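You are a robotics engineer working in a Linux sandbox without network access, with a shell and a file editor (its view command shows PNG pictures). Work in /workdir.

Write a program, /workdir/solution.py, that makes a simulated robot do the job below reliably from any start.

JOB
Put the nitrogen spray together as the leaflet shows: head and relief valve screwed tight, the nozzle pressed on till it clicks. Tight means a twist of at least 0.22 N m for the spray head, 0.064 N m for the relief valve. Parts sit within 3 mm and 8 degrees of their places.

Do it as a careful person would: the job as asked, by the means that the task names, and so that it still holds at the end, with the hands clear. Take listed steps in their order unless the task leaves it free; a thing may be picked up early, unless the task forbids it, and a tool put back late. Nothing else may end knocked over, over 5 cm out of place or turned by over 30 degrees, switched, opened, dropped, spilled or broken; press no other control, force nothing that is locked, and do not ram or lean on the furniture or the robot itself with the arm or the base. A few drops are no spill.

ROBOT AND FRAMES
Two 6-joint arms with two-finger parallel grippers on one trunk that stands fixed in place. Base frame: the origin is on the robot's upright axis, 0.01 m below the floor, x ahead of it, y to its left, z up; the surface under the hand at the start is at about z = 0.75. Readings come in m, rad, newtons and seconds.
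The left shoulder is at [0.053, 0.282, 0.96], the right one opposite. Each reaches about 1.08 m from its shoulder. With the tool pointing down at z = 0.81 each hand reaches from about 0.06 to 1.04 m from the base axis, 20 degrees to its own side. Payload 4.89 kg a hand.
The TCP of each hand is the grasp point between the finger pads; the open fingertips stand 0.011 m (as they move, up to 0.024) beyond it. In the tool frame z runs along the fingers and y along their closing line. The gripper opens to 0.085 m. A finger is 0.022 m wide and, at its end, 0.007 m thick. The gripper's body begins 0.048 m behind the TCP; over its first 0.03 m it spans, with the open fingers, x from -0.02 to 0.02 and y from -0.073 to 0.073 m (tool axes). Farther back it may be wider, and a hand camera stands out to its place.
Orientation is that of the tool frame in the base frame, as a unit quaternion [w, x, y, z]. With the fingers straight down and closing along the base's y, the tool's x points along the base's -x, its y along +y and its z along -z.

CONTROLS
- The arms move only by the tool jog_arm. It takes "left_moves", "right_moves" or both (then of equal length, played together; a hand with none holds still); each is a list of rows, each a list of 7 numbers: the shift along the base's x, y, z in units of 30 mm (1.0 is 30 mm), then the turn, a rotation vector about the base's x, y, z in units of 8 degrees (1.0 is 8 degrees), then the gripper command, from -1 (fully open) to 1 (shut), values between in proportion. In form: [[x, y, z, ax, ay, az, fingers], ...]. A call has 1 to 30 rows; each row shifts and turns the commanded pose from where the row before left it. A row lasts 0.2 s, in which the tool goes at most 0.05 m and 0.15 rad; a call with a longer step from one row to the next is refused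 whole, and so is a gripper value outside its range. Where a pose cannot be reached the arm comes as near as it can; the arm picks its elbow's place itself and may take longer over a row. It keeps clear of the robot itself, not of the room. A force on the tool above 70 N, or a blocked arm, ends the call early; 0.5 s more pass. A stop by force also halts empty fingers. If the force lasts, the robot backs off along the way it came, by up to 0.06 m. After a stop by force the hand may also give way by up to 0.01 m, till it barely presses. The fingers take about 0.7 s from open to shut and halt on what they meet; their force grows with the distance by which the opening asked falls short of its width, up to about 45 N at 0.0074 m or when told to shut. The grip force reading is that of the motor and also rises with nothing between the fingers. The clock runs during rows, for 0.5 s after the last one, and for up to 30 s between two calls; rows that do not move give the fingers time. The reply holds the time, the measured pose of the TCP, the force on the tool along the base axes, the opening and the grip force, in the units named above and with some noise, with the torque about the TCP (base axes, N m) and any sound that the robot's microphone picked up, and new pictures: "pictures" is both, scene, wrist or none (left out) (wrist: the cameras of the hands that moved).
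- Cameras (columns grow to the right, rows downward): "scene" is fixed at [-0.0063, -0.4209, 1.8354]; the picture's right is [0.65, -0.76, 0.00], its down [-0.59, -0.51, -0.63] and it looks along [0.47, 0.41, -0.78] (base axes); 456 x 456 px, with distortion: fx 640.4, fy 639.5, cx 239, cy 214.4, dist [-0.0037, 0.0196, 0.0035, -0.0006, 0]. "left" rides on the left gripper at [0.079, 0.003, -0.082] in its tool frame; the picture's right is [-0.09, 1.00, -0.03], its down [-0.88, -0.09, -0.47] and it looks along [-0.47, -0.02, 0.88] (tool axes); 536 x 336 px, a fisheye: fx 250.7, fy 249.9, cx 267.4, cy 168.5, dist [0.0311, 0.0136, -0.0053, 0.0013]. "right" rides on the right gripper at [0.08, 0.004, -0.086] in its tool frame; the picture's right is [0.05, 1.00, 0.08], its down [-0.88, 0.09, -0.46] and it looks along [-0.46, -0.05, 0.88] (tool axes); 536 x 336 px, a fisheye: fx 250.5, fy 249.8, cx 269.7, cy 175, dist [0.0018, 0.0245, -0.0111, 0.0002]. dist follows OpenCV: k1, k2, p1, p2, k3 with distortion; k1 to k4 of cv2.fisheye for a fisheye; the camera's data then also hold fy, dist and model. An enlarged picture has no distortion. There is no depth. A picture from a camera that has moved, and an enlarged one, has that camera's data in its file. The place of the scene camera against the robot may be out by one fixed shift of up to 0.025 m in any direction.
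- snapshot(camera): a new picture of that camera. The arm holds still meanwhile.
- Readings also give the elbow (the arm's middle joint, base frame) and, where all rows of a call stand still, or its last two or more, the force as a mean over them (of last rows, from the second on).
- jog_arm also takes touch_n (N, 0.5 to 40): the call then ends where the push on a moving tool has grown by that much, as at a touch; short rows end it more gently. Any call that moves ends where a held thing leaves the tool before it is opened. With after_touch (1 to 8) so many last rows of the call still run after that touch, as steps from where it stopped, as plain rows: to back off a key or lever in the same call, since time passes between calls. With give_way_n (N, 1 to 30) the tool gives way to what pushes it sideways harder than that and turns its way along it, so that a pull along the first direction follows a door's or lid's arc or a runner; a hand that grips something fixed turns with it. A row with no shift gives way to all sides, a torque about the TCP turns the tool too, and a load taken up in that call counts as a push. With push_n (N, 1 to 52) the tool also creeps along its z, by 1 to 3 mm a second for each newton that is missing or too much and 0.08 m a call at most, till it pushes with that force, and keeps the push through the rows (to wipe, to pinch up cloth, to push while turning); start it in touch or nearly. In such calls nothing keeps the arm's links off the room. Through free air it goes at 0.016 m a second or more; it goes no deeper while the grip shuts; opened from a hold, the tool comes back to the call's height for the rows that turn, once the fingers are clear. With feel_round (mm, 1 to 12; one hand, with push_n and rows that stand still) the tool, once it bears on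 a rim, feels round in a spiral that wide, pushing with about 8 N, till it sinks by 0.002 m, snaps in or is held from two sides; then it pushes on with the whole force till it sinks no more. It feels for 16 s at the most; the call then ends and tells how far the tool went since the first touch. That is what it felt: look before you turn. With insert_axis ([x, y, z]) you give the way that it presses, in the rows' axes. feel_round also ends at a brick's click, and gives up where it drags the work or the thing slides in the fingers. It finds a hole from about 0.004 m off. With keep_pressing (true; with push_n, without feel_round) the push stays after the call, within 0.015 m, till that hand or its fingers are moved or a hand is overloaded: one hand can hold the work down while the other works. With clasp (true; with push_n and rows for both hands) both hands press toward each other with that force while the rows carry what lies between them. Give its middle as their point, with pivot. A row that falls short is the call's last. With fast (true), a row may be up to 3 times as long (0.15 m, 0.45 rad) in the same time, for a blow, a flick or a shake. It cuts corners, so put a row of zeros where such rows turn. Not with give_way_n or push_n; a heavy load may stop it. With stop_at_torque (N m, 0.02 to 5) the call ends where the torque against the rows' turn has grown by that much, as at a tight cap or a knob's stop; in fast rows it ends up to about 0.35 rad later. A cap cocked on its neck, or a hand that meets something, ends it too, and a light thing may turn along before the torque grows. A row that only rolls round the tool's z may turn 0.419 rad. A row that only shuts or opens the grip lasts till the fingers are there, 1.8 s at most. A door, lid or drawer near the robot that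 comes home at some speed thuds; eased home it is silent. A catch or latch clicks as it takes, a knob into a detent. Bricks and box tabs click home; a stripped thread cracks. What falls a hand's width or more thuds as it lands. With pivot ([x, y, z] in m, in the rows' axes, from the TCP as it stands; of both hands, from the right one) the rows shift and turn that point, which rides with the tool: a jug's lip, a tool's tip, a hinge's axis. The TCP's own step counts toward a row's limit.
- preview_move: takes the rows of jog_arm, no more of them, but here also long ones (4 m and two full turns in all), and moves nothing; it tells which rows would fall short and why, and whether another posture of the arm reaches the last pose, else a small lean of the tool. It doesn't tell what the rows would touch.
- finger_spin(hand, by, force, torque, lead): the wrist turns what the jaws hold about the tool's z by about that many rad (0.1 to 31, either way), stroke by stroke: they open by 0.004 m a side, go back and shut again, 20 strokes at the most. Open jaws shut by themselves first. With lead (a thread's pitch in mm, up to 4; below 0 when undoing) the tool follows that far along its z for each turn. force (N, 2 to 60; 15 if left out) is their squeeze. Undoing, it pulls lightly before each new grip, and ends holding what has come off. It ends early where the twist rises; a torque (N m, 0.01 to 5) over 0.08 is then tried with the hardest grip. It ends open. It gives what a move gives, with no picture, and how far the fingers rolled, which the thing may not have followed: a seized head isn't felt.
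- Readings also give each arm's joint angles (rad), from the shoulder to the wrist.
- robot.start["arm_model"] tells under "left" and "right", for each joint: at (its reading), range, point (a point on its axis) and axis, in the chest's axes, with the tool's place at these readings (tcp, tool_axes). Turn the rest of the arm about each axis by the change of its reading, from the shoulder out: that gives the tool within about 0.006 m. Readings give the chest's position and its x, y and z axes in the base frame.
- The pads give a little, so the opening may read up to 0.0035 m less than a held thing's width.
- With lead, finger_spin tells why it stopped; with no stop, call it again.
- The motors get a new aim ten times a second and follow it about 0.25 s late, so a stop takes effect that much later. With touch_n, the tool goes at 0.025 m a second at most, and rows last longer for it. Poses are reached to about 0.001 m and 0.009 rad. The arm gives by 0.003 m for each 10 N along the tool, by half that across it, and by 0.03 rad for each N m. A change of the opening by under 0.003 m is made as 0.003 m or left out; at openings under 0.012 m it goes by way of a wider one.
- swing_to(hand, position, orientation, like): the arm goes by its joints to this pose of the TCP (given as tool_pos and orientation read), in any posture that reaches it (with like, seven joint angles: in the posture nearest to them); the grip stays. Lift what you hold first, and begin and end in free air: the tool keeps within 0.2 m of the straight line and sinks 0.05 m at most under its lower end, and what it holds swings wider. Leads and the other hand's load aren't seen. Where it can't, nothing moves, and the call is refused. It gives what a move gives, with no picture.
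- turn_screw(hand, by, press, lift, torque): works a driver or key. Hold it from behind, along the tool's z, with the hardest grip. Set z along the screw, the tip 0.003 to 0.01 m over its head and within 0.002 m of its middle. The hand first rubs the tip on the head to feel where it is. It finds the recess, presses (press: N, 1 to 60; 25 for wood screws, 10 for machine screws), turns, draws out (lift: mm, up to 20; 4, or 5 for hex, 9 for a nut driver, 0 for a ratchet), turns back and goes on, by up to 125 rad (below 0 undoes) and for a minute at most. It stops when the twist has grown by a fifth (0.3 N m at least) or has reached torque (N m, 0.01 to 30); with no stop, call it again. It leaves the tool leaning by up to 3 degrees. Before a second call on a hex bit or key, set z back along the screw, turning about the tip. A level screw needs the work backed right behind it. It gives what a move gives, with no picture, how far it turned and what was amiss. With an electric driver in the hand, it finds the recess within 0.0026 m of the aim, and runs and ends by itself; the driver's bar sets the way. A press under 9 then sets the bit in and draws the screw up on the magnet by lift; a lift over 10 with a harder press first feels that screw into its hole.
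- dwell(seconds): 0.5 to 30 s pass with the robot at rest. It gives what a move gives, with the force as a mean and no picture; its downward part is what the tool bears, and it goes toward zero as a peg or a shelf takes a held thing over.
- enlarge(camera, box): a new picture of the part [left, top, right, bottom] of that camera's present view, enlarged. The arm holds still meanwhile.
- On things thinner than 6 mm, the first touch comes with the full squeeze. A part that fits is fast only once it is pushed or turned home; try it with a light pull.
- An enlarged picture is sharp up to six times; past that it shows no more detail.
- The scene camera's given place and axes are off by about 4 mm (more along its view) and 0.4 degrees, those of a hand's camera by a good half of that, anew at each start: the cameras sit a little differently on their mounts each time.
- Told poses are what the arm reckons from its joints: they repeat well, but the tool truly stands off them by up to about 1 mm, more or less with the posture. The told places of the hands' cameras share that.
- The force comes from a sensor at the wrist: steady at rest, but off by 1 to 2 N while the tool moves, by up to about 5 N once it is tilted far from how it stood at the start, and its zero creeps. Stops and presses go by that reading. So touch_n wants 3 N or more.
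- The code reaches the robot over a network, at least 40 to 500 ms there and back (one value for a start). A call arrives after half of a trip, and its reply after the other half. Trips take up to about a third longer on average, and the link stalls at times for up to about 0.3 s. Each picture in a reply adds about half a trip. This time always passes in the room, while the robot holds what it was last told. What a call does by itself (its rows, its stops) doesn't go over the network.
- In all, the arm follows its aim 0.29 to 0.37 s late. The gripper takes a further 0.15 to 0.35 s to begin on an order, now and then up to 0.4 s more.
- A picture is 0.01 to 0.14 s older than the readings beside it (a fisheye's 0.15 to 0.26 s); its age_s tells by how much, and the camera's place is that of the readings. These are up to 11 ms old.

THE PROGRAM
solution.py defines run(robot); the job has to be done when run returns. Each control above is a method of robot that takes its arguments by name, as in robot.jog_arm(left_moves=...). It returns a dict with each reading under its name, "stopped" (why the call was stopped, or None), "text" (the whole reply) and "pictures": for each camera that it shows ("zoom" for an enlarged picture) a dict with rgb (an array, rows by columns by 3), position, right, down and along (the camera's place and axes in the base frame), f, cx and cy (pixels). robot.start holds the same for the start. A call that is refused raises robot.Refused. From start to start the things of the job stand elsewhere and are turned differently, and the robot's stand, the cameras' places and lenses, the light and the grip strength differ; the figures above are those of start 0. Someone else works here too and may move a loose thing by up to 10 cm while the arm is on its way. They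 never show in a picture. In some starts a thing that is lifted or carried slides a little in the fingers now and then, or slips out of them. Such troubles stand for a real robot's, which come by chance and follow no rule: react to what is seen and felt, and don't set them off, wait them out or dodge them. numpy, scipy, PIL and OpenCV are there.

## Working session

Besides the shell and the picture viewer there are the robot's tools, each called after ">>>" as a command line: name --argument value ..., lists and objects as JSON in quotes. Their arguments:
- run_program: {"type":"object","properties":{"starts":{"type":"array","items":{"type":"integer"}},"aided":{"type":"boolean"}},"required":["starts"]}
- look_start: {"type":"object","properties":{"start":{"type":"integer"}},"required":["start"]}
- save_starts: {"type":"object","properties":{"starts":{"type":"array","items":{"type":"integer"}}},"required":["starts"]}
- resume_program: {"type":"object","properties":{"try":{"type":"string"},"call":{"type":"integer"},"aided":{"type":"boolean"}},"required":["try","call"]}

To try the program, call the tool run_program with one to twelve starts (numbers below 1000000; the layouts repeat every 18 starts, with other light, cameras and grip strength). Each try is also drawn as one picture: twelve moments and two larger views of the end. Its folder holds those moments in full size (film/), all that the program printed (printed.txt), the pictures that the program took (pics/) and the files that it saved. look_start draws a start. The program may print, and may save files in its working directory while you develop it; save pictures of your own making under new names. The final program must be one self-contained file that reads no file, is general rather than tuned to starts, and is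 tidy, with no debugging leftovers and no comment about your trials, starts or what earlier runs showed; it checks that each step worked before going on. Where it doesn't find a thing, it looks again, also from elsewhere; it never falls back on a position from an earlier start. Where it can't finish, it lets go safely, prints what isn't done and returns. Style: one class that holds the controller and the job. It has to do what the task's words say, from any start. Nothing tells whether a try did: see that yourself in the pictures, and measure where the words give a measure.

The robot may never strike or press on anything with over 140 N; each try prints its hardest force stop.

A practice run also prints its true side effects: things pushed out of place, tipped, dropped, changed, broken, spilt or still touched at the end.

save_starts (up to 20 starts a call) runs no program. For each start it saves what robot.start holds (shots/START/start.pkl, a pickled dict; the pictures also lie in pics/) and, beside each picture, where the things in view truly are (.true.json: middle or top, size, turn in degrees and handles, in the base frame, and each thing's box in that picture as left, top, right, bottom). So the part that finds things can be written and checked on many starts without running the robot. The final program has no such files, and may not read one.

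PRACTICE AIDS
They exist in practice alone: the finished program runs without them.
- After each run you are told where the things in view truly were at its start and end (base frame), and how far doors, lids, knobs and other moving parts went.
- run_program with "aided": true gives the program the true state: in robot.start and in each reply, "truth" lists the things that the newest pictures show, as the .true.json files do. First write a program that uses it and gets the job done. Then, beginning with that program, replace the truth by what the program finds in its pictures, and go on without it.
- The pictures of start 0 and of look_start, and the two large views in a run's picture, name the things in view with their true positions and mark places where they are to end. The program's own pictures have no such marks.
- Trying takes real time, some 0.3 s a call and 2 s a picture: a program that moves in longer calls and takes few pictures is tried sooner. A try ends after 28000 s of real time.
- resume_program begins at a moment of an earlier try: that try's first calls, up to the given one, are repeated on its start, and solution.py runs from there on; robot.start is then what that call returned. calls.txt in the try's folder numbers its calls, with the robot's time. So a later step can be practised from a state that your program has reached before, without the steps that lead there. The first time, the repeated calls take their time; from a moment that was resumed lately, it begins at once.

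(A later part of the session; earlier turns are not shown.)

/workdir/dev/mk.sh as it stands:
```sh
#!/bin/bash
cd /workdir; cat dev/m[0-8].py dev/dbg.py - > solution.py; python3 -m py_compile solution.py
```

```bash
cd /workdir/dev; cat m4.py
```

```text
    # ---------------------------------------------------------------- handling parts

    def seat(self, name, level):
        """The part's pose on its seat, at one of the seat's heights."""
        seat = THINGS[name].seat
        under = self.poses[seat.on]
        return pose_of(placed(under, self.metres([seat.x, 0, getattr(seat, level)])), axes_of(Z, under[:3, 0]))

    def is_at_seat(self, name, pose):
        return (THINGS[name].seat.on in self.whole("canister") and pose[2, 2] > 0.8
                and norm(self.focus(name, pose) - self.focus(name, self.seat(name, "loose"))) < 0.035)

    def is_seated(self, name, level="loose", aside=0.003):
        """Whether the part stands straight on its seat, no higher than the given level."""
        pose = self.poses[name]
        if not self.is_at_seat(name, pose):
            return False
        off = self.focus(name, pose) - self.focus(name, self.seat(name, level))
        return norm(off[:2]) < aside and -0.011 < off[2] < 0.003 and pose[2, 2] > np.cos(radians(12))

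    def holds(self, pose, place, opening, leans):
        """Tool poses in the part's frame that grip it by a handle, and what speaks against each."""
        width, front, aside = self.metres([place.width, place.front, RING_WALL * (place.kind == "wall")])
        frame = np.eye(4)
        if place.kind == "endwise":
            frame = pose_of(width / 2 * Z, axes_of(heading(bearing(pose[2, :3]) + pi / 2), Z))
        elif place.kind == "spout":
            frame = pose_of(self.metres(SPOUT_ROOT), axes_of(SPOUT_AXIS, Z))
        pose = pose @ frame
        lying, tilts = place.kind != "wall" and abs(pose[2, 2]) < 0.85, place.tilts
        if not lying:
            leans, tilts = range(0, 360, 15), [90] if place.kind == "wall" else [90, 70] if pose[2, 2] > 0 else [-45]
        lean, tilt, flip = np.array(list(itertools.product(radians(leans), radians(tilts), (1, -1)))).T
        side, cos, sin = heading(bearing(pose[2, :3]) + lean), np.cos(tilt)[:, None], np.sin(tilt)[:, None]
        along = -sin * Z - cos * side
        tip = (front + HALF_FINGER * cos) * Z + HALF_FINGER * (abs(sin) - 1) * side + aside * np.cross(Z, side)
        holds = pose_of(tip - finger_length(width) * along, axes_of(along, flip[:, None] * (sin * side - cos * Z)))
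        if not lying:
            return frame @ holds, 0.5 * (pi / 2 - tilt) + 0.5 * (flip < 0)
        short = np.maximum(0.001 - self.pad_height(pose @ holds, opening), 0) / (side @ pose[2, :3])
        costs = 0.5 * abs(tilt - pi / 4) + 0.5 * (flip < 0) + abs(lean) + 100 * short
        deep_enough = short < HALF_FINGER - min(0.002, width / 3)
        return frame @ shifted(holds, short[:, None] * side)[deep_enough], costs[deep_enough]

    def over_seat(self, name, way, spin, level="clear"):
        """The tool's pose when the part, in this grip and so far turned, is at one of its seat's heights."""
        return spun(self.seat(name, level), spin) @ way.hold

    def spins(self, name, way, leeway=0.0):
        """Turns about the seat's axis with which the part gets within leeway of it in this grip, the best first."""
        hand, spins = way.hand, angles(36)
        clear, loose = (self.over_seat(name, way, spins, level) for level in ("clear", "loose"))
        high, low = shifted(clear, (LONGEST_SLIDE - leeway) * Z), shifted(loose, (way.early + leeway) * Z)
        room = np.min([self.elbow_room(hand, poses, way.width + spare, [name])
                       for poses, spare in ((high, 0), (low, 0), (low, 0.011), (low @ DRAWN_BACK, 0.011))], axis=0)
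        cost = (0.3 * self.effort(hand, clear) - 60 * np.minimum(room, 0.02)
                - 2 * np.minimum(self.posture(hand, clear).slack, 0.5))
        order = np.argsort(cost + (name == "nozzle") * abs(wrap(spins)))
        return spins[order][room[order] > 0]

    def grasps(self, name, pose, variety=0.0, leans=(0,), least=0.0):
        """Ways to grip the part where it is, with at least so much room to spare, the best first.

        variety shuffles the order, and leans are those of the fingers round a lying part, in degrees.
        """
        known, ways = self.poses[name], []
        self.note(name, pose)
        for (rank, place), spare in itertools.product(enumerate(THINGS[name].handles), (0.018, 0.008)):
            width, early = self.metres([place.width, place.early])
            holds, costs = self.holds(pose, place, width + spare, leans)
            poses, ignore = pose @ holds, [name] if place.kind == "wall" else []
            stages = [(0, 0.002)] + [(lift, spare + 0.003) for lift in (0, 0.015, 0.03, 0.05)]
            for hand in HANDS if len(holds) else ():
                room = np.min([self.elbow_room(hand, shifted(poses, lift * Z), width + gap, ignore)
                               for lift, gap in stages], axis=0)
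                cost = (costs + rank + (spare < 0.01) + self.random.uniform(0, variety, len(poses))
                        + 0.15 * self.effort(hand, poses) - 40 * np.minimum(room, 0.012)
                        - np.minimum(self.posture(hand, poses).slack, 0.5))
                ways += [Record(hand=hand, hold=holds[k], width=width, opening=width + spare, early=early,
                                to_mount=place.to_mount, cost=cost[k] - 1000 * min(room[k], 0))
                         for k in np.flatnonzero(room > least)]
        self.note(name, known)
        return sorted(ways, key=lambda way: way.cost)

    def direct(self, name, ways):
        """Those grasps with which the part can go straight onto its seat."""
        return (way for way in ways if way.to_mount and len(self.spins(name, way)) > 1)

    def held_pose(self, hand):
        return self.tool(hand) @ inv(self.arms[hand].hold)

    def close_up(self, hand, name, pose):
        return self.zoom(hand, self.middle(name, pose), self.metres(1.2 * THINGS[name].span + 30))

    def hover(self, hand, pose, opening, height=0.05):
        """Brings the hand, so far open, to rest over a pose; tells whether it got there."""
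        self.make_room(hand)
        self.grip(hand, opening)
        return self.travel(hand, shifted(pose, height * Z), rest=5)

    def pick(self, name, way):
        """From above the part: checks its place, grips and lifts it; tells whether the hand has it."""
        hand, arm, pose = way.hand, self.arms[way.hand], self.poses[name]
        round_from_above = name in ("ring", "valve", "tube") and abs(pose[2, 2]) > 0.85
        view = self.close_up(hand, name, pose)
        fit = max((self.fit(name, pose, [view], SLIDE if round_from_above else SLIDE_AND_TURN, reaches)
                   for reaches in ((2, 1.5, 1, 0, 0), (10, 8, 6, 4, 3, 2, 1, 0, 0))), key=lambda fit: fit.match)
        if fit.match < GOOD_MATCH:
            return False
        self.note(name, fit.pose)
        grasp = fit.pose @ way.hold
        if self.elbow_room(hand, grasp[None], way.opening, [name])[0] < -0.004:
            return False
        if not self.lower_to(hand, grasp) or not self.close_on(hand, way.width) or self.rise(hand, 0.05):
            self.let_go(hand, way.opening)
            return False
        arm.held, arm.hold, self.news = name, way.hold, ""
        return True

    def close_on(self, hand, width):
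        """Shuts the fingers; tells whether they met something of this width."""
        return -min(0.004, 0.6 * width) < self.grip(hand, 0) - width < 0.003

    def lower_to(self, hand, goal):
        """Takes the open fingers straight down to a grasp; tells whether they got there, or nearly."""
        self.move(hand, shifted(goal, np.clip((self.tool(hand) - goal)[2, 3], 0, 0.035) * Z), step=0.008)
        if self.move(hand, goal, step=0.005, touch_n=5):
            short = (self.tool(hand) - goal)[2, 3]
            self.rise(hand, 0.001)
            return short < 0.002
        self.settle(hand, goal, 0.0006)
        return True

    def load(self, hand, count=1):
        """The push from below and the torque about the vertical on the resting tool, as means of some readings."""
        readings = []
        while len(readings) < count:
            if readings:
                self.follow(hand, [])
            readings.append([self.reading[f"{hand}_{kind}"][2] for kind in ("contact_force", "wrist_torque")])
        push, torque = np.mean(readings, axis=0)
        return Record(push=push, torque=torque)

    def ease(self, hand, free):
        """Takes the push off the tool; free is its load in free air."""
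        for _ in range(3):
            push = self.load(hand).push - free.push
            if push > 4:
                self.rise(hand, ARM_GIVE * (push - 2), step=0.006, rest=2)

    def let_go(self, hand, opening=None, backwards=False):
        """Opens the fingers and takes them clear, upwards or back along themselves."""
        arm = self.arms[hand]
        if arm.held:
            self.note(arm.held, self.held_pose(hand))
            if self.has_lost(hand):
                del self.solids[arm.held]
        arm.held = None
        self.grip(hand, opening or self.width(hand) + 0.011)
        self.move(hand, self.tool(hand) @ DRAWN_BACK if backwards else shifted(self.tool(hand), 0.04 * Z), step=0.012)

    def shoves(self, name):
        """Hands, poses and shifts with which shut fingertips can push a part to a better place; the best first.

        An upright side of the pads pushes best, as a face that overhangs a round part soon jams on it.
        """
        body, middle = self.spheres(name, self.poses[name]), self.middle(name, self.poses[name])
        off, radii, choices = body[:, :3] - middle, body[:, 3], []
        leans = list(itertools.product((-40, -20, 0, 20, 40), range(-54, 55, 18), (0, 90, 180, 270)))
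        axes = Rotation.from_euler("YXZ", leans, degrees=True).as_matrix()
        for way in heading(angles(24)):
            path = np.linspace(middle, middle + 0.045 * way, 6)
            room = (self.gap(path[:, None] + off, [name]) - radii).min(axis=1)
            if room.min() < min(room[0], 0) - 0.001 or (self.height(path[-1] + off) - radii).min() < -0.004:
                continue
            merit = min(room[-1], 0.05) - 2 * max(self.overreach(path[-1] + 0.08 * Z) + 0.06, 0)
            merit += 0.003 * min(len(self.grasps(name, shifted(self.poses[name], 0.038 * way))), 10)
            aside = abs(off @ np.cross(way, Z)) - radii
            rear, touch = ((off @ way - radii)[aside < limit].min(initial=0) for limit in (0.014, 0))
            poses = pose_of(middle + (rear - 0.017) * way, axes_of(-Z, way) @ axes) @ pose_of(-finger_length(0) * Z)
            shift = (touch - rear + 0.054) * way
            low = np.minimum(self.pad_height(poses, 0), self.pad_height(shifted(poses, shift), 0))
            for hand in HANDS:
                free = shifted(poses, (0.0025 - low)[:, None] * Z)
                for share, lift in ((0, 0), (1, 0), (0.33, 0), (0.67, 0), (0, 0.05), (1, 0.05)):
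                    there = shifted(free, share * shift + lift * Z)
                    free = free[self.elbow_room(hand, there, 0, [name] if share else []) > 0.001]
                costs = 0.1 * self.effort(hand, free) - 30 * merit + 3 * abs(free[:, :3, 2] @ way)
                costs += 0.5 * abs(free[:, :3, 1] @ way)
                choices += [(cost, hand, pose, shift) for cost, pose in zip(costs, free)]
        return [choice[1:] for choice in sorted(choices, key=lambda choice: choice[0])]

    def shove(self, name):
        """Pushes a part out of a place where it cannot be gripped; tells whether it could try."""
        for hand, pose, shift in self.shoves(name)[:4]:
            if self.hover(hand, pose, 0):
                if self.lower_to(hand, pose):
                    self.move(hand, shifted(pose, shift), step=0.004, touch_n=8)
                    self.note(name, shifted(self.poses[name], 0.7 * (self.tool(hand) - pose)[:3, 3]))
                self.rise(hand, 0.05)
                return True
        return False

    def pinches(self, name):
        """Hands, poses and openings with which the pads get round a part's middle in any way; the best first."""
        middle, choices = self.middle(name, self.poses[name]), []
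        leans = list(itertools.product(range(0, 360, 15), range(-70, 71, 10)))
        tips = pose_of(middle, axes_of(-Z, X) @ Rotation.from_euler("ZY", leans, degrees=True).as_matrix())
        for hand, opening, aside in itertools.product(HANDS, (0.03, 0.045, 0.06, 0.08), np.linspace(-0.01, 0.01, 5)):
            poses = tips @ pose_of([aside, 0, 0.006 - finger_length(opening)])
            low = np.minimum(self.pad_height(poses, opening), self.pad_height(poses, 0))
            poses = shifted(poses, np.maximum(0.001 - low, 0)[:, None] * Z)
            for lift, gap in ((0, 0), (0, 0.008), (0.015, 0.008), (0.05, 0)):
                poses = poses[self.elbow_room(hand, shifted(poses, lift * Z), opening - gap) > 0]
            bite = finger_length(opening) - placed(inv(poses), middle)[:, 2]
            costs = (30 * opening + 50 * abs(aside) - 150 * bite + norm(poses[:, :2, 2])
                     - np.minimum(self.posture(hand, poses).slack, 0.5) + self.random.uniform(0, 0.2, len(poses)))
            choices += [(cost, hand, pose, opening) for cost, pose in zip(costs, poses)]
        return [choice[1:] for choice in sorted(choices, key=lambda choice: choice[0])]

    def fetch(self, name):
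        """Grips a part in whatever way can be reached and brings it into the open; tells whether it could try."""
        shifts = np.vstack([far * heading(angles(24)) for far in (0.05, 0.1, 0.15)]) + 0.022 * Z
        body, places = self.spheres(name, self.poses[name]), self.middle(name, self.poses[name]) + shifts
        room = (self.gap(body[:, :3] + shifts[:, None], [name]) - body[:, 3]).min(axis=1)
        costs = np.maximum(self.overreach(places + 0.06 * Z), -0.12) - np.minimum(room, 0.06) + 0.1 * norm(shifts)
        for hand, pose, opening in self.pinches(name)[:4]:
            if not self.hover(hand, pose, opening):
                continue
            if self.lower_to(hand, pose) and self.grip(hand, 0) > 0.001 and not self.rise(hand, 0.022):
                self.solids.pop(name)
                goals = shifted(pose, shifts)
                for goal in goals[np.argsort(costs + (self.clearance(hand, goals) < 0.008))[:4]]:
                    if self.travel(hand, goal, step=0.012):
                        break
                self.rise(hand, -0.035, step=0.002, touch_n=4)
                self.note(name, shifted(self.poses[name], (self.tool(hand) - pose)[:3, 3]))
            self.let_go(hand, opening)
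            return True
        return False

    def level_ring(self):
        """Presses on both sides of a ring that hangs aslant on the canister's neck."""
        seat, opening = self.seat("ring", "home")[:3, 3], self.metres(2 * RING_WALL) - 0.002
        place = seat + (self.metres(6) + finger_length(opening)) * Z
        poses = spun(pose_of(place, axes_of(-Z, self.poses["ring"][:3, 2])), radians([90, -90, 60, -60, 120, -120]))
        for hand, pose in itertools.product(self.nearer_first(seat), poses):
            if self.elbow_room(hand, pose[None], opening, ["ring"])[0] > 0 and self.hover(hand, pose, opening):
                self.lower_to(hand, pose)
                self.rise(hand, 0.05)
                return

    def dislodge(self, name, attempt):
        """Shifts a part that cannot be gripped by a handle where it is."""
        middle = self.middle(name, self.poses[name])
        far_off, at_leaflet = self.overreach(middle + 0.08 * Z) > -0.06, self.gap(middle, self.solids) < 0.025
        if name == "ring" and self.is_at_seat(name, self.poses[name]):
            self.level_ring()
            return
        means = (self.fetch, self.shove) if (far_off or at_leaflet) != (attempt % 3 == 2) else (self.shove, self.fetch)
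        for shift in means:
            if shift(name):
                return

    def draw_canister_near(self):
        """Moves the canister a little, if it stands too far off to be worked on from above."""
        shifts = np.vstack([far * heading(angles(16)) for far in np.arange(0, 0.11, 0.02)])
        for attempt in range(3):
            pose = self.poses["canister"]
            excess = self.overreach(pose[:3, 3] + shifts + 0.25 * Z)
            if excess[0] < -0.024:
                return
            room = self.gap(pose[:3, 3] + np.multiply.outer([0.5, 1], shifts), ["canister"]).min(axis=0)
            shift = shifts[np.argmin(np.maximum(excess, -0.035) - 2 * np.minimum(room, 0.045) + 0.1 * norm(shifts))]
            for way in self.grasps("canister", pose, attempt)[:4]:
                grasp = pose @ way.hold
                if self.hover(way.hand, grasp, way.opening):
                    if self.lower_to(way.hand, grasp) and self.close_on(way.hand, way.width):
                        self.move(way.hand, *shifted(grasp, [0.004 * Z, 0.004 * Z + shift, shift]), touch_n=15)
                        self.note("canister", shifted(pose, (self.tool(way.hand) - grasp)[:3, 3] * (1 - Z)))
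                    self.let_go(way.hand, way.opening)
                    break
            self.find_canister_again()

    def resting_places(self, hand, height):
        """Poses on free spots in which the held part can be laid down from a height, the best first."""
        arm, board, opening = self.arms[hand], self.poses["board"], self.width(hand) + 0.012
        name, spots = arm.held, placed(board, grid([-0.2, -0.18, 0], [0.21, 0.19, 0.01], 0.06).reshape(-1, 3))
        body, choices = self.spheres(name, np.eye(4)), []
        for rank, rise in enumerate(radians(THINGS[name].rests)):
            across = heading(angles(12) + pi / 2)
            axes = axes_of(np.cos(rise) * heading(angles(12)) + np.sin(rise) * Z, np.array([across, -across]))
            poses = pose_of(spots[:, None, None], axes).reshape(-1, 4, 4)
            poses = spun(poses, pi / 2 - bearing(arm.hold[:3] @ [0.01, 0, 1, 0]))
            poses = shifted(poses, poses[:, :3, 3] - self.middle(name, poses))
            points = placed(poses, body[:, :3])
            drop = self.height(points * (1 - Z) + self.floor * Z)
            poses = shifted(poses, (self.floor - drop - points[..., 2] + body[:, 3]).max(axis=1)[:, None] * Z)
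            room = (self.gap(placed(poses, body[:, :3]), [name]) - body[:, 3]).min(axis=1)
            poses, room = (each[(room > 0.02) & (np.ptp(drop, axis=1) < 0.001)] for each in (poses, room))
            fall = np.clip(-self.pad_height(poses @ arm.hold, opening), 0, 0.005)
            poses = shifted(poses, fall[:, None] * Z)
            free = np.min([self.elbow_room(hand, shifted(poses @ arm.hold, lift * Z), opening, [name])
                           for lift in (0.002, height / 2, height)], axis=0) > 0
            cost = (rank + norm((poses - self.tool(hand))[:, :2, 3]) / 2 + norm((poses - board)[:, :2, 3])
                    + 100 * fall - 3 * np.minimum(room, 0.07) + self.random.uniform(0, 0.1, len(poses)))
            choices += zip(cost[free], poses[free])
        return [pose for _, pose in sorted(choices, key=lambda choice: choice[0])]

    def put_down(self, hand):
        """Lays the held part down, if possible so that it can next go straight onto its seat."""
        name, poses = self.arms[hand].held, []
        height = 0.12 if name == "tube" else 0.05  # the tube may have swung down between the pads
        if not self.has_lost(hand):
            self.make_room(hand)
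            poses = self.resting_places(hand, height)
        handy = (pose for pose in poses[:60] if any(self.direct(name, self.grasps(name, pose))))
        for pose in itertools.chain(itertools.islice(handy, 3), poses[:40:4]):
            if self.travel(hand, shifted(pose @ self.arms[hand].hold, height * Z)) or self.has_lost(hand):
                break
        if not self.has_lost(hand):
            body = self.spheres(name, self.held_pose(hand))
            self.rise(hand, (body[:, 3] - self.height(body[:, :3])).max() - 0.006, step=0.002, touch_n=4)
        self.let_go(hand)

    def has_lost(self, hand):
        return self.width(hand) < 0.001 or "left the tool" in self.news

    def side_view(self, hand, point, size):
        """A view of what the hand is doing at a point, taken by the other hand from across its own line of sight."""
        helper = OTHER[hand]
        own = unit((self.tool(hand) @ self.arms[hand].mount)[:3, 3] - point)
        ignore = [self.arms[hand].held, "canister", "ring", "tube"]
        options = [self.viewpoints(helper, point, distance, (38, 24), ignore) for distance in (0.26, 0.34, 0.45)]
        poses, sights, cramped = map(np.concatenate, zip(*options))
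        cost = (0.5 * self.effort(helper, poses) + 3 * cramped + 3 * (sights @ own) ** 2
                + 4 * norm(poses[:, :3, 3] - point))
        return [] if self.go_to_best(helper, poses, cost) is None else [self.zoom(helper, point, size)]

    def track_canister(self, views, needed=1):
        """Refits the canister with all that is on it; gives None if fewer views than needed show it.

        Else it gives those views, each made to agree with the canister, and the height by which they saw it too high.
        """
        known, agreeing = self.poses["canister"], []
        freedom = ANY_WAY[[True, True, len(views) > 1, False, False, "head" in self.fitted]]
        seen = self.fit("canister", known, views, freedom, (4, 3, 3, 2, 2)).pose
        pose = shifted(seen, (known - seen)[2, 3] * Z)
        for view in views:
            sideways = axes_of(self.middle("canister", seen) - view.camera[:3, 3], X + Y).T[:2] @ SHIFT
            fit = self.fit("canister", seen, [view], sideways, (3, 2, 1, 0, 0))
            if fit.match > 0.35:
                agreeing.append(Record(**{**vars(view), "camera": shifted(view.camera, (pose - fit.pose)[:3, 3])}))
        if len(agreeing) < needed:
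            return None
        self.note("canister", pose)
        return Record(views=agreeing, too_high=(seen - known)[2, 3])

    def fit_held(self, hand, views):
        """Fits the held part, which may have slid or swung a little between the pads; None if it is not there."""
        name, hold, pose = self.arms[hand].held, self.arms[hand].hold, self.held_pose(hand)
        x, y, z = self.tool(hand)[:3, :3].T
        between_pads = np.array([[*x, 0, 0, 0], [*y * (name in ("ring", "tube")), 0, 0, 0], [*z, 0, 0, 0],
                                 [0, 0, 0, *y], [0, 0, 0, *pose[:3, 2] * (name in ("head", "nozzle"))]])
        fit = self.fit(name, pose, views, between_pads)
        if fit.match < 0.6:
            slides = itertools.product((-0.005, 0, 0.005), (-0.005, 0, 0.005), np.linspace(-0.24, 0.24, 7))
            fits = [self.fit(name, self.tool(hand) @ pose_of([a, 0, b], turned(turn * Y)) @ inv(hold), views,
                             between_pads, (5, 3, 2)) for a, b, turn in slides]
            again = self.fit(name, max(fits, key=lambda fit: fit.match).pose, views, between_pads)
            fit = again if again.match > fit.match + 0.05 else fit
        return fit if fit.match > 0.35 else None

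    def take_aim(self, hand):
        """Measures seat and held part in the same views; names the one that is not where it should be, if any."""
        name, pose = self.arms[hand].held, self.held_pose(hand)
        self.note(name, pose)
        low = max(self.seat(name, "mouth")[2, 3], self.seat("ring", "mouth")[2, 3]) - 0.02
        high = (self.spheres(name, pose) @ [0, 0, 1, 1]).max()
        centre, size = np.array([*pose[:2, 3], (low + high) / 2]), max(high - low, 0.06) + 0.03
        side = self.side_view(hand, centre, size)
        views = [self.zoom(hand, centre, size), *side]
        tracked, fit = self.track_canister(views), self.fit_held(hand, views)
        if not (tracked and fit):
            return "canister" if fit else name
        self.arms[hand].hold = inv(shifted(fit.pose, -tracked.too_high * Z)) @ self.tool(hand)
        return None

    def carry_to_seat(self, name, way, spins):
        """Brings the held part to rest well over its seat; gives the spin with which it got there, or None."""
        self.make_room(way.hand)
        for spin in spins[:9:3]:
            if self.travel(way.hand, shifted(self.over_seat(name, way, spin), LONGEST_SLIDE * Z), rest=3):
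                return spin
            if self.has_lost(way.hand):
                break
        return None

    def insert(self, name, way, spin, offsets):
        """Lowers the held part onto its seat, trying each sideways offset; tells whether it went in."""
        hand, push = way.hand, THINGS[name].seat.push
        clear, mouth, loose = (self.over_seat(name, way, spin, level) for level in ("clear", "mouth", "loose"))
        end = shifted(loose, way.early * Z)
        self.move(hand, clear, step=0.006)
        if self.move(hand, shifted(mouth, 0.003 * Z), step=0.005, touch_n=5):
            return False
        for off in offsets:
            self.settle(hand, shifted(mouth, 0.0025 * Z + off), 0.0004)
            free = self.load(hand)
            self.rise(hand, (end - self.tool(hand))[2, 3] - 0.002 - ARM_GIVE * push, step=0.0012, touch_n=push)
            short = (self.tool(hand) - end)[2, 3]
            self.ease(hand, free)
            if short < min(0.5 * (mouth - loose)[2, 3], 0.004) or self.has_lost(hand):
                return True
            self.rise(hand, (mouth - self.tool(hand))[2, 3] + 0.0025)
        return False

    def put_on(self, name, way):
        """Carries the held part to its seat, aims from high and from close, and sets it on; tells if it went in."""
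        hand, spin, spins = way.hand, None, self.spins(name, way)
        for attempt in range(7):
            close = spin in spins
            spin = spin if close else self.carry_to_seat(name, way, spins)
            if spin is None:
                return False
            missing = self.take_aim(hand)
            way.hold = self.arms[hand].hold
            spins = self.spins(name, way, leeway=0.003)
            if not missing and spin in spins and attempt < 6:
                offsets = [0 * Z, *0.001 * heading(angles(4) + attempt)][:5 if attempt > 1 else 1]
                if close and self.insert(name, way, spin, offsets):
                    return True
                self.move(hand, self.over_seat(name, way, spin), step=0.005, rest=3, touch_n=5)
            elif close:
                self.rise(hand, LONGEST_SLIDE)
            if missing == name or self.has_lost(hand):
                return False
            if missing:
                self.find_canister_again()
                spin, spins = None, self.spins(name, way)
        return False

    def mount(self, name):
        """Brings a part from wherever it is onto its seat."""
        for attempt in range(12):
            if name not in self.solids:
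                self.search(name)
            if self.is_seated(name):
                self.count_as_fitted(name)
                return
            ways = self.grasps(name, self.poses[name], 0.25 * attempt)
            if len(ways) < 4 or attempt > 3:
                ways = self.grasps(name, self.poses[name], 0.25 * attempt, range(-40, 41, 10), -0.003)
            direct = list(itertools.islice(self.direct(name, ways), 3))
            ways = ways[:4] if attempt % 4 < 3 else []
            way = next((way for way in direct + ways
                        if self.hover(way.hand, self.poses[name] @ way.hold, way.opening)), None)
            if way is None:
                self.dislodge(name, attempt)
            elif self.pick(name, way):
                if any(way is each for each in direct) and self.put_on(name, way):
                    self.let_go(way.hand, backwards=True)
                    self.note(name, shifted(self.poses[name], (self.seat(name, "loose") - self.poses[name])[:3, 3]))
                else:
                    self.put_down(way.hand)
            self.look_again(name)
        raise RuntimeError(f"the {name} could not be set on its seat")

    def find_canister_again(self):
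        top = self.poses["head"][:3, 3] + 0.02 * Z if "head" in self.fitted else self.seat("ring", "mouth")[:3, 3]
        if not self.inspect_canister(top):
            self.search("canister")

    def look_again(self, name):
        """Looks for a part where it was last, and forgets its place if it is not there."""
        pose, canister = self.poses[name], self.poses["canister"]
        found = self.inspect(name, self.focus(name, pose), pose)
        if not found and self.is_at_seat(name, pose):
            self.count_as_fitted(name)
            places = self.candidates("canister", self.overview(pose[:3, 3]))
            moved = [place for place in places if norm((place - canister[:3, 3])[:2]) > 0.02]
            found = any(self.inspect_canister(place) for place in moved)
            self.count_as_fitted(name, False)
            found = found and self.inspect(name, self.focus(name, self.poses[name]), self.poses[name])
        if not found:
            self.solids.pop(name, None)
```

```bash
cd /workdir/dev; cat m5.py m9.py; cat dbg.py
```

```text
    # ---------------------------------------------------------------- screwing and pressing

    def crown(self, name):
        """Tool pose that grips a seated part from above, and the openings at which it holds and clears it."""
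        width, front, opening = self.metres(THINGS[name].crown)
        pose = self.poses[name]
        return pose_of(pose[:3, 3] + (front + finger_length(width)) * Z, axes_of(-Z, pose[:3, 0])), width, opening

    def strokes(self, name, hand, count, first=0.0):
        """So many grips evenly round a seated part, and how far each can be turned back and on: 0 if barred."""
        pose, _, opening = self.crown(name)
        poses = spun(pose, first + angles(72))
        order = np.argsort(self.posture(hand, poses).roll)
        room = np.min([self.elbow_room(hand, shifted(poses[order], lift * Z), opening, [name])
                       for lift in (0, 0.045)], axis=0)
        barred = np.flatnonzero(np.pad(room <= 0, 1, constant_values=True)) - 1
        places = np.argsort(order)[::72 // count]
        back = places - barred[np.searchsorted(barred, places, "right") - 1] - 1
        on = barred[np.searchsorted(barred, places)] - places - 1
        return poses[::72 // count], *radians(5) * np.maximum([back, on], 0)

    def take_hold(self, name, hand, pose, readings=1):
        """Grips a seated part from above; gives the tool's load just before, or None if it did not get the part."""
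        _, width, opening = self.crown(name)
        hold = inv(self.poses[name]) @ pose
        if norm((self.tool(hand) - pose)[:3, 3]) < 0.006:
            there = not self.move(hand, pose, rest=4)
        else:
            there = self.hover(hand, pose, opening, 0.04)
        if (there and self.track_canister([self.zoom(hand, self.poses[name][:3, 3], 0.1)])
                and self.lower_to(hand, self.poses[name] @ hold)):
            free = self.load(hand, readings)
            if self.close_on(hand, width):
                return free
        return None

    def turn_with(self, name, hand, before):
        """Notes that a seated part has turned with the tool since that stood at the given pose."""
        turn = np.diff(self.posture(hand, np.array([before, self.tool(hand)])).roll)[0]
        pitch = self.metres(THINGS[name].thread.pitch) if name != "nozzle" else 0
        sunk = min(pitch * turn / (2 * pi), (self.poses[name] - self.seat(name, "home"))[2, 3])
        self.note(name, shifted(spun(self.poses[name], -turn), -sunk * Z))
        self.count_as_fitted(name)

    def run_down(self, hand, thread, angle, free):
        """Turns the gripped part briskly; tells whether it met resistance."""
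        rows = int(angle / radians(5)) + 1
        for steps in np.array_split(np.full(rows, angle / rows), rows // 24 + 1):
            stopped = self.follow(hand, spun(self.tool(hand), np.cumsum([0, 0, 0, *steps])), rest=3,
                                  push_n=thread.push, stop_at_torque=thread.snug)
            if stopped or self.load(hand).torque - free.torque > thread.snug + 0.04:
                return True
        return False

    def tighten(self, hand, thread, angle, free, wanted):
        """Turns the gripped part in small steps; tells whether it resisted at all, and whether it is tight.

        It is tight once it surely bears the torque wanted, or well over the least while the canister's foot slips.
        """
        self.follow(hand, [], rest=5, push_n=thread.final_push)
        torques, borne = [0, 0], 0
        for _ in range(int(angle / TIGHTENING_STEP)):
            self.follow(hand, [spun(self.tool(hand), TIGHTENING_STEP)], rest=0, push_n=thread.final_push)
            torques.append(self.load(hand).torque - free.torque)
            borne = max(borne, torques[-1] - TORQUE_NOISE, np.mean(torques[-3:]) - TORQUE_NOISE / 2)
            if borne > wanted or min(torques[-7:]) > 2 * thread.tight:
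                return True, True
        return borne > thread.tight / 3, False

    def screw(self, name):
        """Turns a seated part down, stroke by stroke, till it is tight; tells whether it got tight.

        The hand bears down all the while, so that the canister's foot does not turn on the board.
        """
        thread, grips = THINGS[name].thread, (2, pi / 2) if name == "head" else (72,)
        hand = max(self.nearer_first(self.poses[name][:3, 3]),
                   key=lambda hand: min(self.strokes(name, hand, 72)[2].max(), 5))
        snug, tight, wanted = False, False, thread.firm
        for _ in range(16):
            poses, _, room = self.strokes(name, hand, *grips)
            if room.max() < radians(20):
                raise RuntimeError(f"there is no room to turn the {name}")
            free = self.take_hold(name, hand, poses[room.argmax()], 6 if snug else 1)
            if not free:
                break
            before = self.tool(hand)
            if snug:
                snug, tight = self.tighten(hand, thread, min(room.max(), 12 * TIGHTENING_STEP), free, wanted)
                wanted = max(0.85 * wanted, 1.2 * thread.tight)
            else:
                snug = self.run_down(hand, thread, room.max(), free)
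            self.turn_with(name, hand, before)
            self.ease(hand, free)
            self.grip(hand, self.crown(name)[2])
            if tight:
                break
        self.let_go(hand, self.crown(name)[2])
        return tight

    def press(self, name):
        """Turns the seated nozzle to point away from the valve and presses it on; tells whether it clicked."""
        wanted = wrap(bearing(self.poses[name][:3, 0]) - bearing(self.seat(name, "home")[:3, 0]))
        choices = [(abs(turn - wanted) + 0.2 * rank + 0.02 * self.effort(hand, [pose])[0], hand, pose, turn)
                   for rank, hand in enumerate(self.nearer_first(self.poses[name][:3, 3]))
                   for pose, back, on in zip(*self.strokes(name, hand, 2)) if back + on
                   for turn in [np.clip(wanted, -back, on)]]
        if not choices:
            raise RuntimeError(f"there is no room to press the {name} on")
        _, hand, pose, turn = min(choices, key=lambda choice: choice[0])
        free = self.take_hold(name, hand, pose)
        if free:
            before = self.tool(hand)
            self.move(hand, spun(before, turn), step=0.012, push_n=8)
            self.turn_with(name, hand, before)
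            for push in (20, 35, 52):
                self.follow(hand, [], rest=8, push_n=push)
                if "snap" in self.news:
                    break
            self.note(name, shifted(self.poses[name], (self.tool(hand) - before)[2, 3] * Z))
            self.ease(hand, free)
        self.let_go(hand, self.crown(name)[2])
        return "snap" in self.news

    # ---------------------------------------------------------------- the job

    def is_home(self, name):
        turn = turn_between(self.poses[name], self.seat(name, "home"))[2] if name == "nozzle" else 0
        return name in self.solids and self.is_seated(name, "home") and abs(turn) < radians(4)

    def fit_part(self, name):
        """Sets a part on its seat, fastens it if it has to be, and sees that it is home."""
        fasten = {"head": self.screw, "valve": self.screw, "nozzle": self.press}.get(name)
        for _ in range(4):
            self.mount(name)
            if not fasten:
                return
            fast = fasten(name)
            self.count_as_fitted(name, False)
            self.look_again(name)
            if fast and self.is_home(name):
                self.count_as_fitted(name)
                return
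        raise RuntimeError(f"the {name} did not go home")

    def clear_hands(self):
        for hand in HANDS:
            if self.arms[hand].held:
                self.put_down(hand)
            elif self.arms[hand].opening == 0:
                self.let_go(hand)
        for hand in HANDS:
            self.make_room(hand)
            if not self.park(OTHER[hand]):
                self.rise(OTHER[hand], 0.1, touch_n=8)

    def assemble(self):
        to_do = list(PARTS)
        try:
            self.survey()
            self.draw_canister_near()
            while to_do:
                self.fit_part(to_do[0])
                print(f"The {to_do.pop(0)} is in place.")
        except Exception as trouble:
            print(f"Stopped: {trouble}. Not done: {', '.join(to_do)}.")
        self.clear_hands()


def run(robot):
    SprayAssembly(robot).assemble()

import pickle, time, traceback
np.set_printoptions(precision=4, suppress=True, linewidth=190)
NAMES=dict(ring='sealing ring',tube='dip tube',head='spray head',valve='relief valve',nozzle='spray nozzle',canister='spray canister')
CEN=dict(ring=(0,0,2.5),tube=(0,0,58),head=(0,5.2,28),valve=(0,0,11),nozzle=(15.2,0,23.8),canister=(0,0,60.5))
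LIMIT=760
def mm(v): return '['+' '.join('%.1f'%(1000*x) for x in np.ravel(v))+']'
def draw(s,v,items,size=300,txt=''):
    k=2; im=cv2.resize(np.clip(v.rgb*115/np.median(v.rgb),0,255).astype(np.uint8),None,fx=k,fy=k); A=[]
    for name,pose in items:
        r=s.edges(v,s.outline(v,name,pose),pose,0); px=(s.project(v,placed(pose,r[:,:3]))+.5)*k-.5; e=s.misfit(v,pose,r)
        for p,ok,x in zip(px,r[:,6],e): cv2.circle(im,tuple((p*8).astype(int)),20,(0,255,0) if ok and abs(x)<2 else (255,0,255),-1,cv2.LINE_AA,3)
    im=cv2.resize(im,(size,size),interpolation=cv2.INTER_AREA); cv2.putText(im,txt,(3,12),0,.45,(255,255,0)); return im
class Debug(SprayAssembly):
    def __init__(s,robot):
        super().__init__(robot); s.T={t['name']:t for t in robot.start.get('truth') or []}; s.n=0; s.V=[]; s.k=0; s.fits=[]
    def p(s,*a): print('%4d %4.0fs'%(s.n,s.reading['time_s']),*a,file=open('log.txt','a'),flush=True)
    def state(s): return pickle.loads(pickle.dumps(s.state0()))
    def state0(s): return dict(reading={k:v for k,v in s.reading.items() if k!='pictures'},arms={h:Record(**{**vars(a),'lens':{**a.lens,'rgb':np.zeros(a.lens['rgb'].shape[:2]+(0,))}}) for h,a in s.arms.items()},scale=s.scale,poses=dict(s.poses),leaflet=s.leaflet,solids=dict(s.solids),shapes=dict(s.shapes),fitted=dict(s.fitted),T=s.T)
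    def dump(s,tag,items,st,**kw):
        s.k+=1; f='%02d_%s'%(s.k,tag); V=s.V[-6:]
        pickle.dump(dict(st=st,views=[{**vars(v),'tints':{},'camera':v.cam0,'rgb':cv2.imencode('.jpg',v.rgb.round().astype(np.uint8),[1,97,7,0x111111])[1]} for v in V],**kw),open(f+'.pkl','wb'))
        if V: cv2.imwrite(f+'.jpg',np.hstack([draw(s,v,items,400,f) for v in V])[...,::-1])
        return f
    def call(s,control,**a):
        r=super().call(control,**a); s.n+=1
        if s.n==LIMIT: raise RuntimeError('TEST LIMIT')
        for t in r.get('truth') or []: s.T[t['name']]=t
        if s.trace is not None: s.trace.append((-np.degrees(turn_between(s.t0,s.tool(s.th))[2]),r[s.th+'_wrist_torque'][2]))
        if r['stopped'] and 'as much as was asked' not in r['stopped'] and 'torque grew' not in r['stopped']: s.p('STOP',r['stopped'][:110])
        ex=[l for l in r['text'].split('\n') if not l.startswith(('left','right','chest','time_s','taken')) and 'times; it has' not in l and 'stops so far' not in l and l!=r['stopped']]
        if ex: s.p('TEXT',ex)
        return r
    def zoom(s,*a):
        v=super().zoom(*a); v.cam0=v.camera; s.V.append(v); return v
    def fit(s,name,*a,**k):
        f=super().fit(name,*a,**k); s.fits.append((name,f,len(a)<4 and not k)); return f
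    def err(s,name,pose):
        t=s.T.get(NAMES[name]); o='at %s ax %s'%(pose[:3,3].round(3),pose[:3,2].round(2))
        return o+(' err %s tilt %s'%(mm(placed(pose,s.metres(CEN[name]))-t['centre']),t['tilt']) if t else '')
    def st(s,h,tag=''):
        r=s.reading; s.p(tag,s.tool(h)[:3,3],'yaw %.1f'%np.degrees(bearing(s.tool(h)[:3,0])),'F',r[h+'_contact_force'],'T',r[h+'_wrist_torque'],'w',r[h+'_gripper_width'],r[h+'_finger_force'])
    def overview(s,c):
        s.V=[]; r=super().overview(c); s.p('overview',len(r),s.dump('overview',[],s.state())); return r
    def calibrate(s,h,views):
        r=super().calibrate(h,views); t=s.T.get('spray canister'); s.p('cal',h,r,t and mm(r[:3]-[*t['centre'][:2],t['foot_top_z'][1]]),mm(s.arms[h].correction[:3,3])); return r
    def inspect(s,name,near,expected=None):
        s.V=[]; s.fits=[]; st=s.state(); r=super().inspect(name,near,expected)
        F=sorted([f for n,f,full in s.fits if full and n==name],key=lambda f:-f.match)
        f=s.dump('inspect_'+name,[(name,F[0].pose)] if F else [],st,name=name,near=near,expected=expected)
        alt=[g.match for g in F if g.pose[:3,2]@F[0].pose[:3,2]<.8]
        s.p(f,r,*(['m %.2f alt %.2f'%(F[0].match,max(alt+[0])),s.err(name,F[0].pose)] if F else ['nothing near',near])); return r
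    def route(s,h,g):
        r=super().route(h,g)
        if r is None: s.p('no route',h,g[:3,3],s.clearance(h,np.array([s.tool(h),g])))
        return r
    def pick(s,name,way):
        s.V=[]; s.fits=[]; st=s.state(); p0=s.poses[name]; r=super().pick(name,way); F=max([f for n,f,_ in s.fits if n==name],key=lambda f:f.match)
        s.p(s.dump('pick_'+name,[(name,F.pose)],st,way=way),r,way.hand,'tilt %.0f cam %.1f open %.0f'%(np.degrees(np.arcsin(-way.hold[2,2])),way.hold[2,0],way.opening*1000),'m %.2f'%F.match,'moved',mm((F.pose-p0)[:3,3]),'w',s.width(way.hand),s.reading[way.hand+'_finger_force']); return r
    def take_aim(s,h):
        s.V=[]; s.fits=[]; st=pickle.loads(pickle.dumps(s.state())); n=s.arms[h].held; p0=s.held_pose(h); c0=s.poses['canister']; r=super().take_aim(h); p=s.held_pose(h)
        s.p(s.dump('aim_'+n,[(n,p),('canister',s.poses['canister'])],st,hand=h),r,'can',[round(float(f.match),2) for k,f,_ in s.fits if k=='canister'],mm((s.poses['canister']-c0)[:2,3]),s.dz,'part',[round(float(f.match),2) for k,f,full in s.fits if k==n and full],mm((p-p0)[:3,3]@s.tool(h)[:3,:3]),'%.1fdeg'%np.degrees(norm(turn_between(p,p0)))); return r
    def rise(s,h,by,**o):
        r=super().rise(h,by,**o); n=s.arms[h].held
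        if by<0 and n and 'touch_n' in o: s.p('  touch' if r else '  no touch',n,mm((s.held_pose(h)-s.seat(n,'loose'))[:3,3]))
        return r
    def put_down(s,h):
        n=s.arms[h].held; super().put_down(h); s.p('put down',n,s.poses[n][:3,3])
    def mount(s,n):
        super().mount(n); s.p('MOUNTED',n,mm((s.poses[n]-s.seat(n,'loose'))[:3,3]),'cpu %.0f'%time.process_time()); pickle.dump(s.state(),open('state_%d.pkl'%s.n,'wb'))

    def run_down(s,h,thread,angle,free):
        a=s.tool(h); r0=s.posture(h,a[None]).roll[0]; r=super().run_down(h,thread,angle,free); b=s.tool(h)
        s.p('  run',h,r,'%.0f of %.0f'%(np.degrees(s.posture(h,b[None]).roll[0]-r0),np.degrees(angle)),'z %.1f'%((a[2,3]-s.floor)/s.scale*1000),mm((b-a)[:3,3]),'F',s.reading[h+'_contact_force'],'T',s.reading[h+'_wrist_torque'],'w',s.width(h)); return r
    def tighten(s,h,thread,angle,free,m):
        s.trace=[]; s.th=h; s.t0=s.tool(h); r=super().tighten(h,thread,angle,free,m); T=s.trace; s.trace=None
        s.p('  tighten',r,'zero %.3f'%free.torque,' '.join('%.0f'%(100*(t-free.torque)) for a,t in T),'%.0fdeg'%T[-1][0],'F',s.reading[h+'_contact_force'],mm((s.tool(h)-s.t0)[:3,3])); return r
    trace=None; dz=None
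    def is_home(s,n):
        r=super().is_home(n); s.p('HOME',n,r,mm((s.poses[n]-s.seat(n,'home'))[:3,3]),'%.1f'%np.degrees(turn_between(s.poses[n],s.seat(n,'home'))[2])); s.tr('canister','head',n) if n!='head' else s.tr('canister',n); return r
    def fit_part(s,n):
        super().fit_part(n); s.p('DONE',n); pickle.dump(s.state(),open('state_%d.pkl'%s.n,'wb'))
    def press(s,n):
        s.p('press: off %.0f'%np.degrees(turn_between(s.poses[n],s.seat(n,'home'))[2])); r=super().press(n); s.p('pressed',r); return r
    def track_canister(s,views,needed=1):
        c0=s.poses['canister']; k=len(s.fits); r=super().track_canister(views,needed); c=s.poses['canister']
        s.dz=r and round(1000*r.too_high,1)
        if len(views)==1 and not s.arms[views[0].hand].held:
            s.V=views; t=s.T.get('spray canister')
            s.p('  ',s.dump('track',[('canister',c)],s.state()),[round(float(f.match),2) for _,f,_ in s.fits[k:]],mm((c-c0)[:2,3]),'%.1fdeg'%np.degrees(turn_between(c0,c)[2]),t and (t['yaw'],t['tilt']))
        return r
    def lower_to(s,h,g):
        r=super().lower_to(h,g); d=(s.tool(h)-g)[:3,3]
        if not r or norm(d)>.0012: s.p('  lower',r,mm(d),s.reading[h+'_contact_force'])
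        return r
    def shove(s,n):
        mv=s.move
        def move(h,*a,**k):
            if k.get('touch_n')==8: s.st(h,'  shove %s from h=%.1f z=%s'%(n,1000*s.pad_height(s.tool(h)[None],0)[0],s.tool(h)[:3,2].round(2)))
            r=mv(h,*a,**k)
            if k.get('touch_n')==8:
                s.st(h,'  shove to '+r[:70]); s.V=[]; s.zoom(h,s.tool(h)[:3,3],.1); s.dump('shove_'+n,[],s.state())
            return r
        s.move=move; r=super().shove(n); del s.move; return r
    def dislodge(s,n,a):
        s.p('DISLODGE',n); super().dislodge(n,a); s.p('  dislodged',s.poses[n][:3,3])
    def fetch(s,n):
        g=s.grip
        def grip(h,o):
            r=g(h,o); s.st(h,'  fetch grip %.3f z=%s'%(o,s.tool(h)[:3,2].round(2))); return r
        s.grip=grip; r=super().fetch(n); del s.grip; return r
    def close_on(s,h,w):
        r=super().close_on(h,w); F=s.reading[h+'_contact_force']
        if not r or norm(np.array(F))>7: s.p('  close',r,'%.1f'%(w*1000),s.width(h),F)
        return r
    def restore(s,f):
        d=pickle.load(open('/workdir/runs/'+f,'rb')); st=d.get('st',d)
        for k in 'arms scale poses leaflet solids shapes fitted'.split(): setattr(s,k,st[k])
        return d
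    def tr(s,*ns):
        s.p('  TRUE',*['%s %s yaw %s tilt %s %s|'%(n,t['centre'],t['yaw'],t['tilt'],t['foot_top_z']) for n in ns for t in [s.T.get(NAMES[n])] if t])
def resumed(robot,f):
    st=int(f.split('start')[1].split('/')[0]); real=robot.start
    first=pickle.load(open('/workdir/shots/%d/start.pkl'%(st%18),'rb'))
    s=Debug(Record(start=first)); s.robot=robot; s.reading.update(real); s.T={}; return s,s.restore(f)
```

```bash
cd /workdir/dev; ./mk.sh < t16.py; sed -i 's/^LIMIT=760/LIMIT=1100/' ../solution.py; grep -n '^LIMIT' ../solution.py; tail -5 ../solution.py
```

```text
1730:LIMIT=1100
                s.look_again(name)
def run(robot):
    s=Foot(robot)
    s.assemble()
    s.p('END cpu %.0f'%time.process_time())
```

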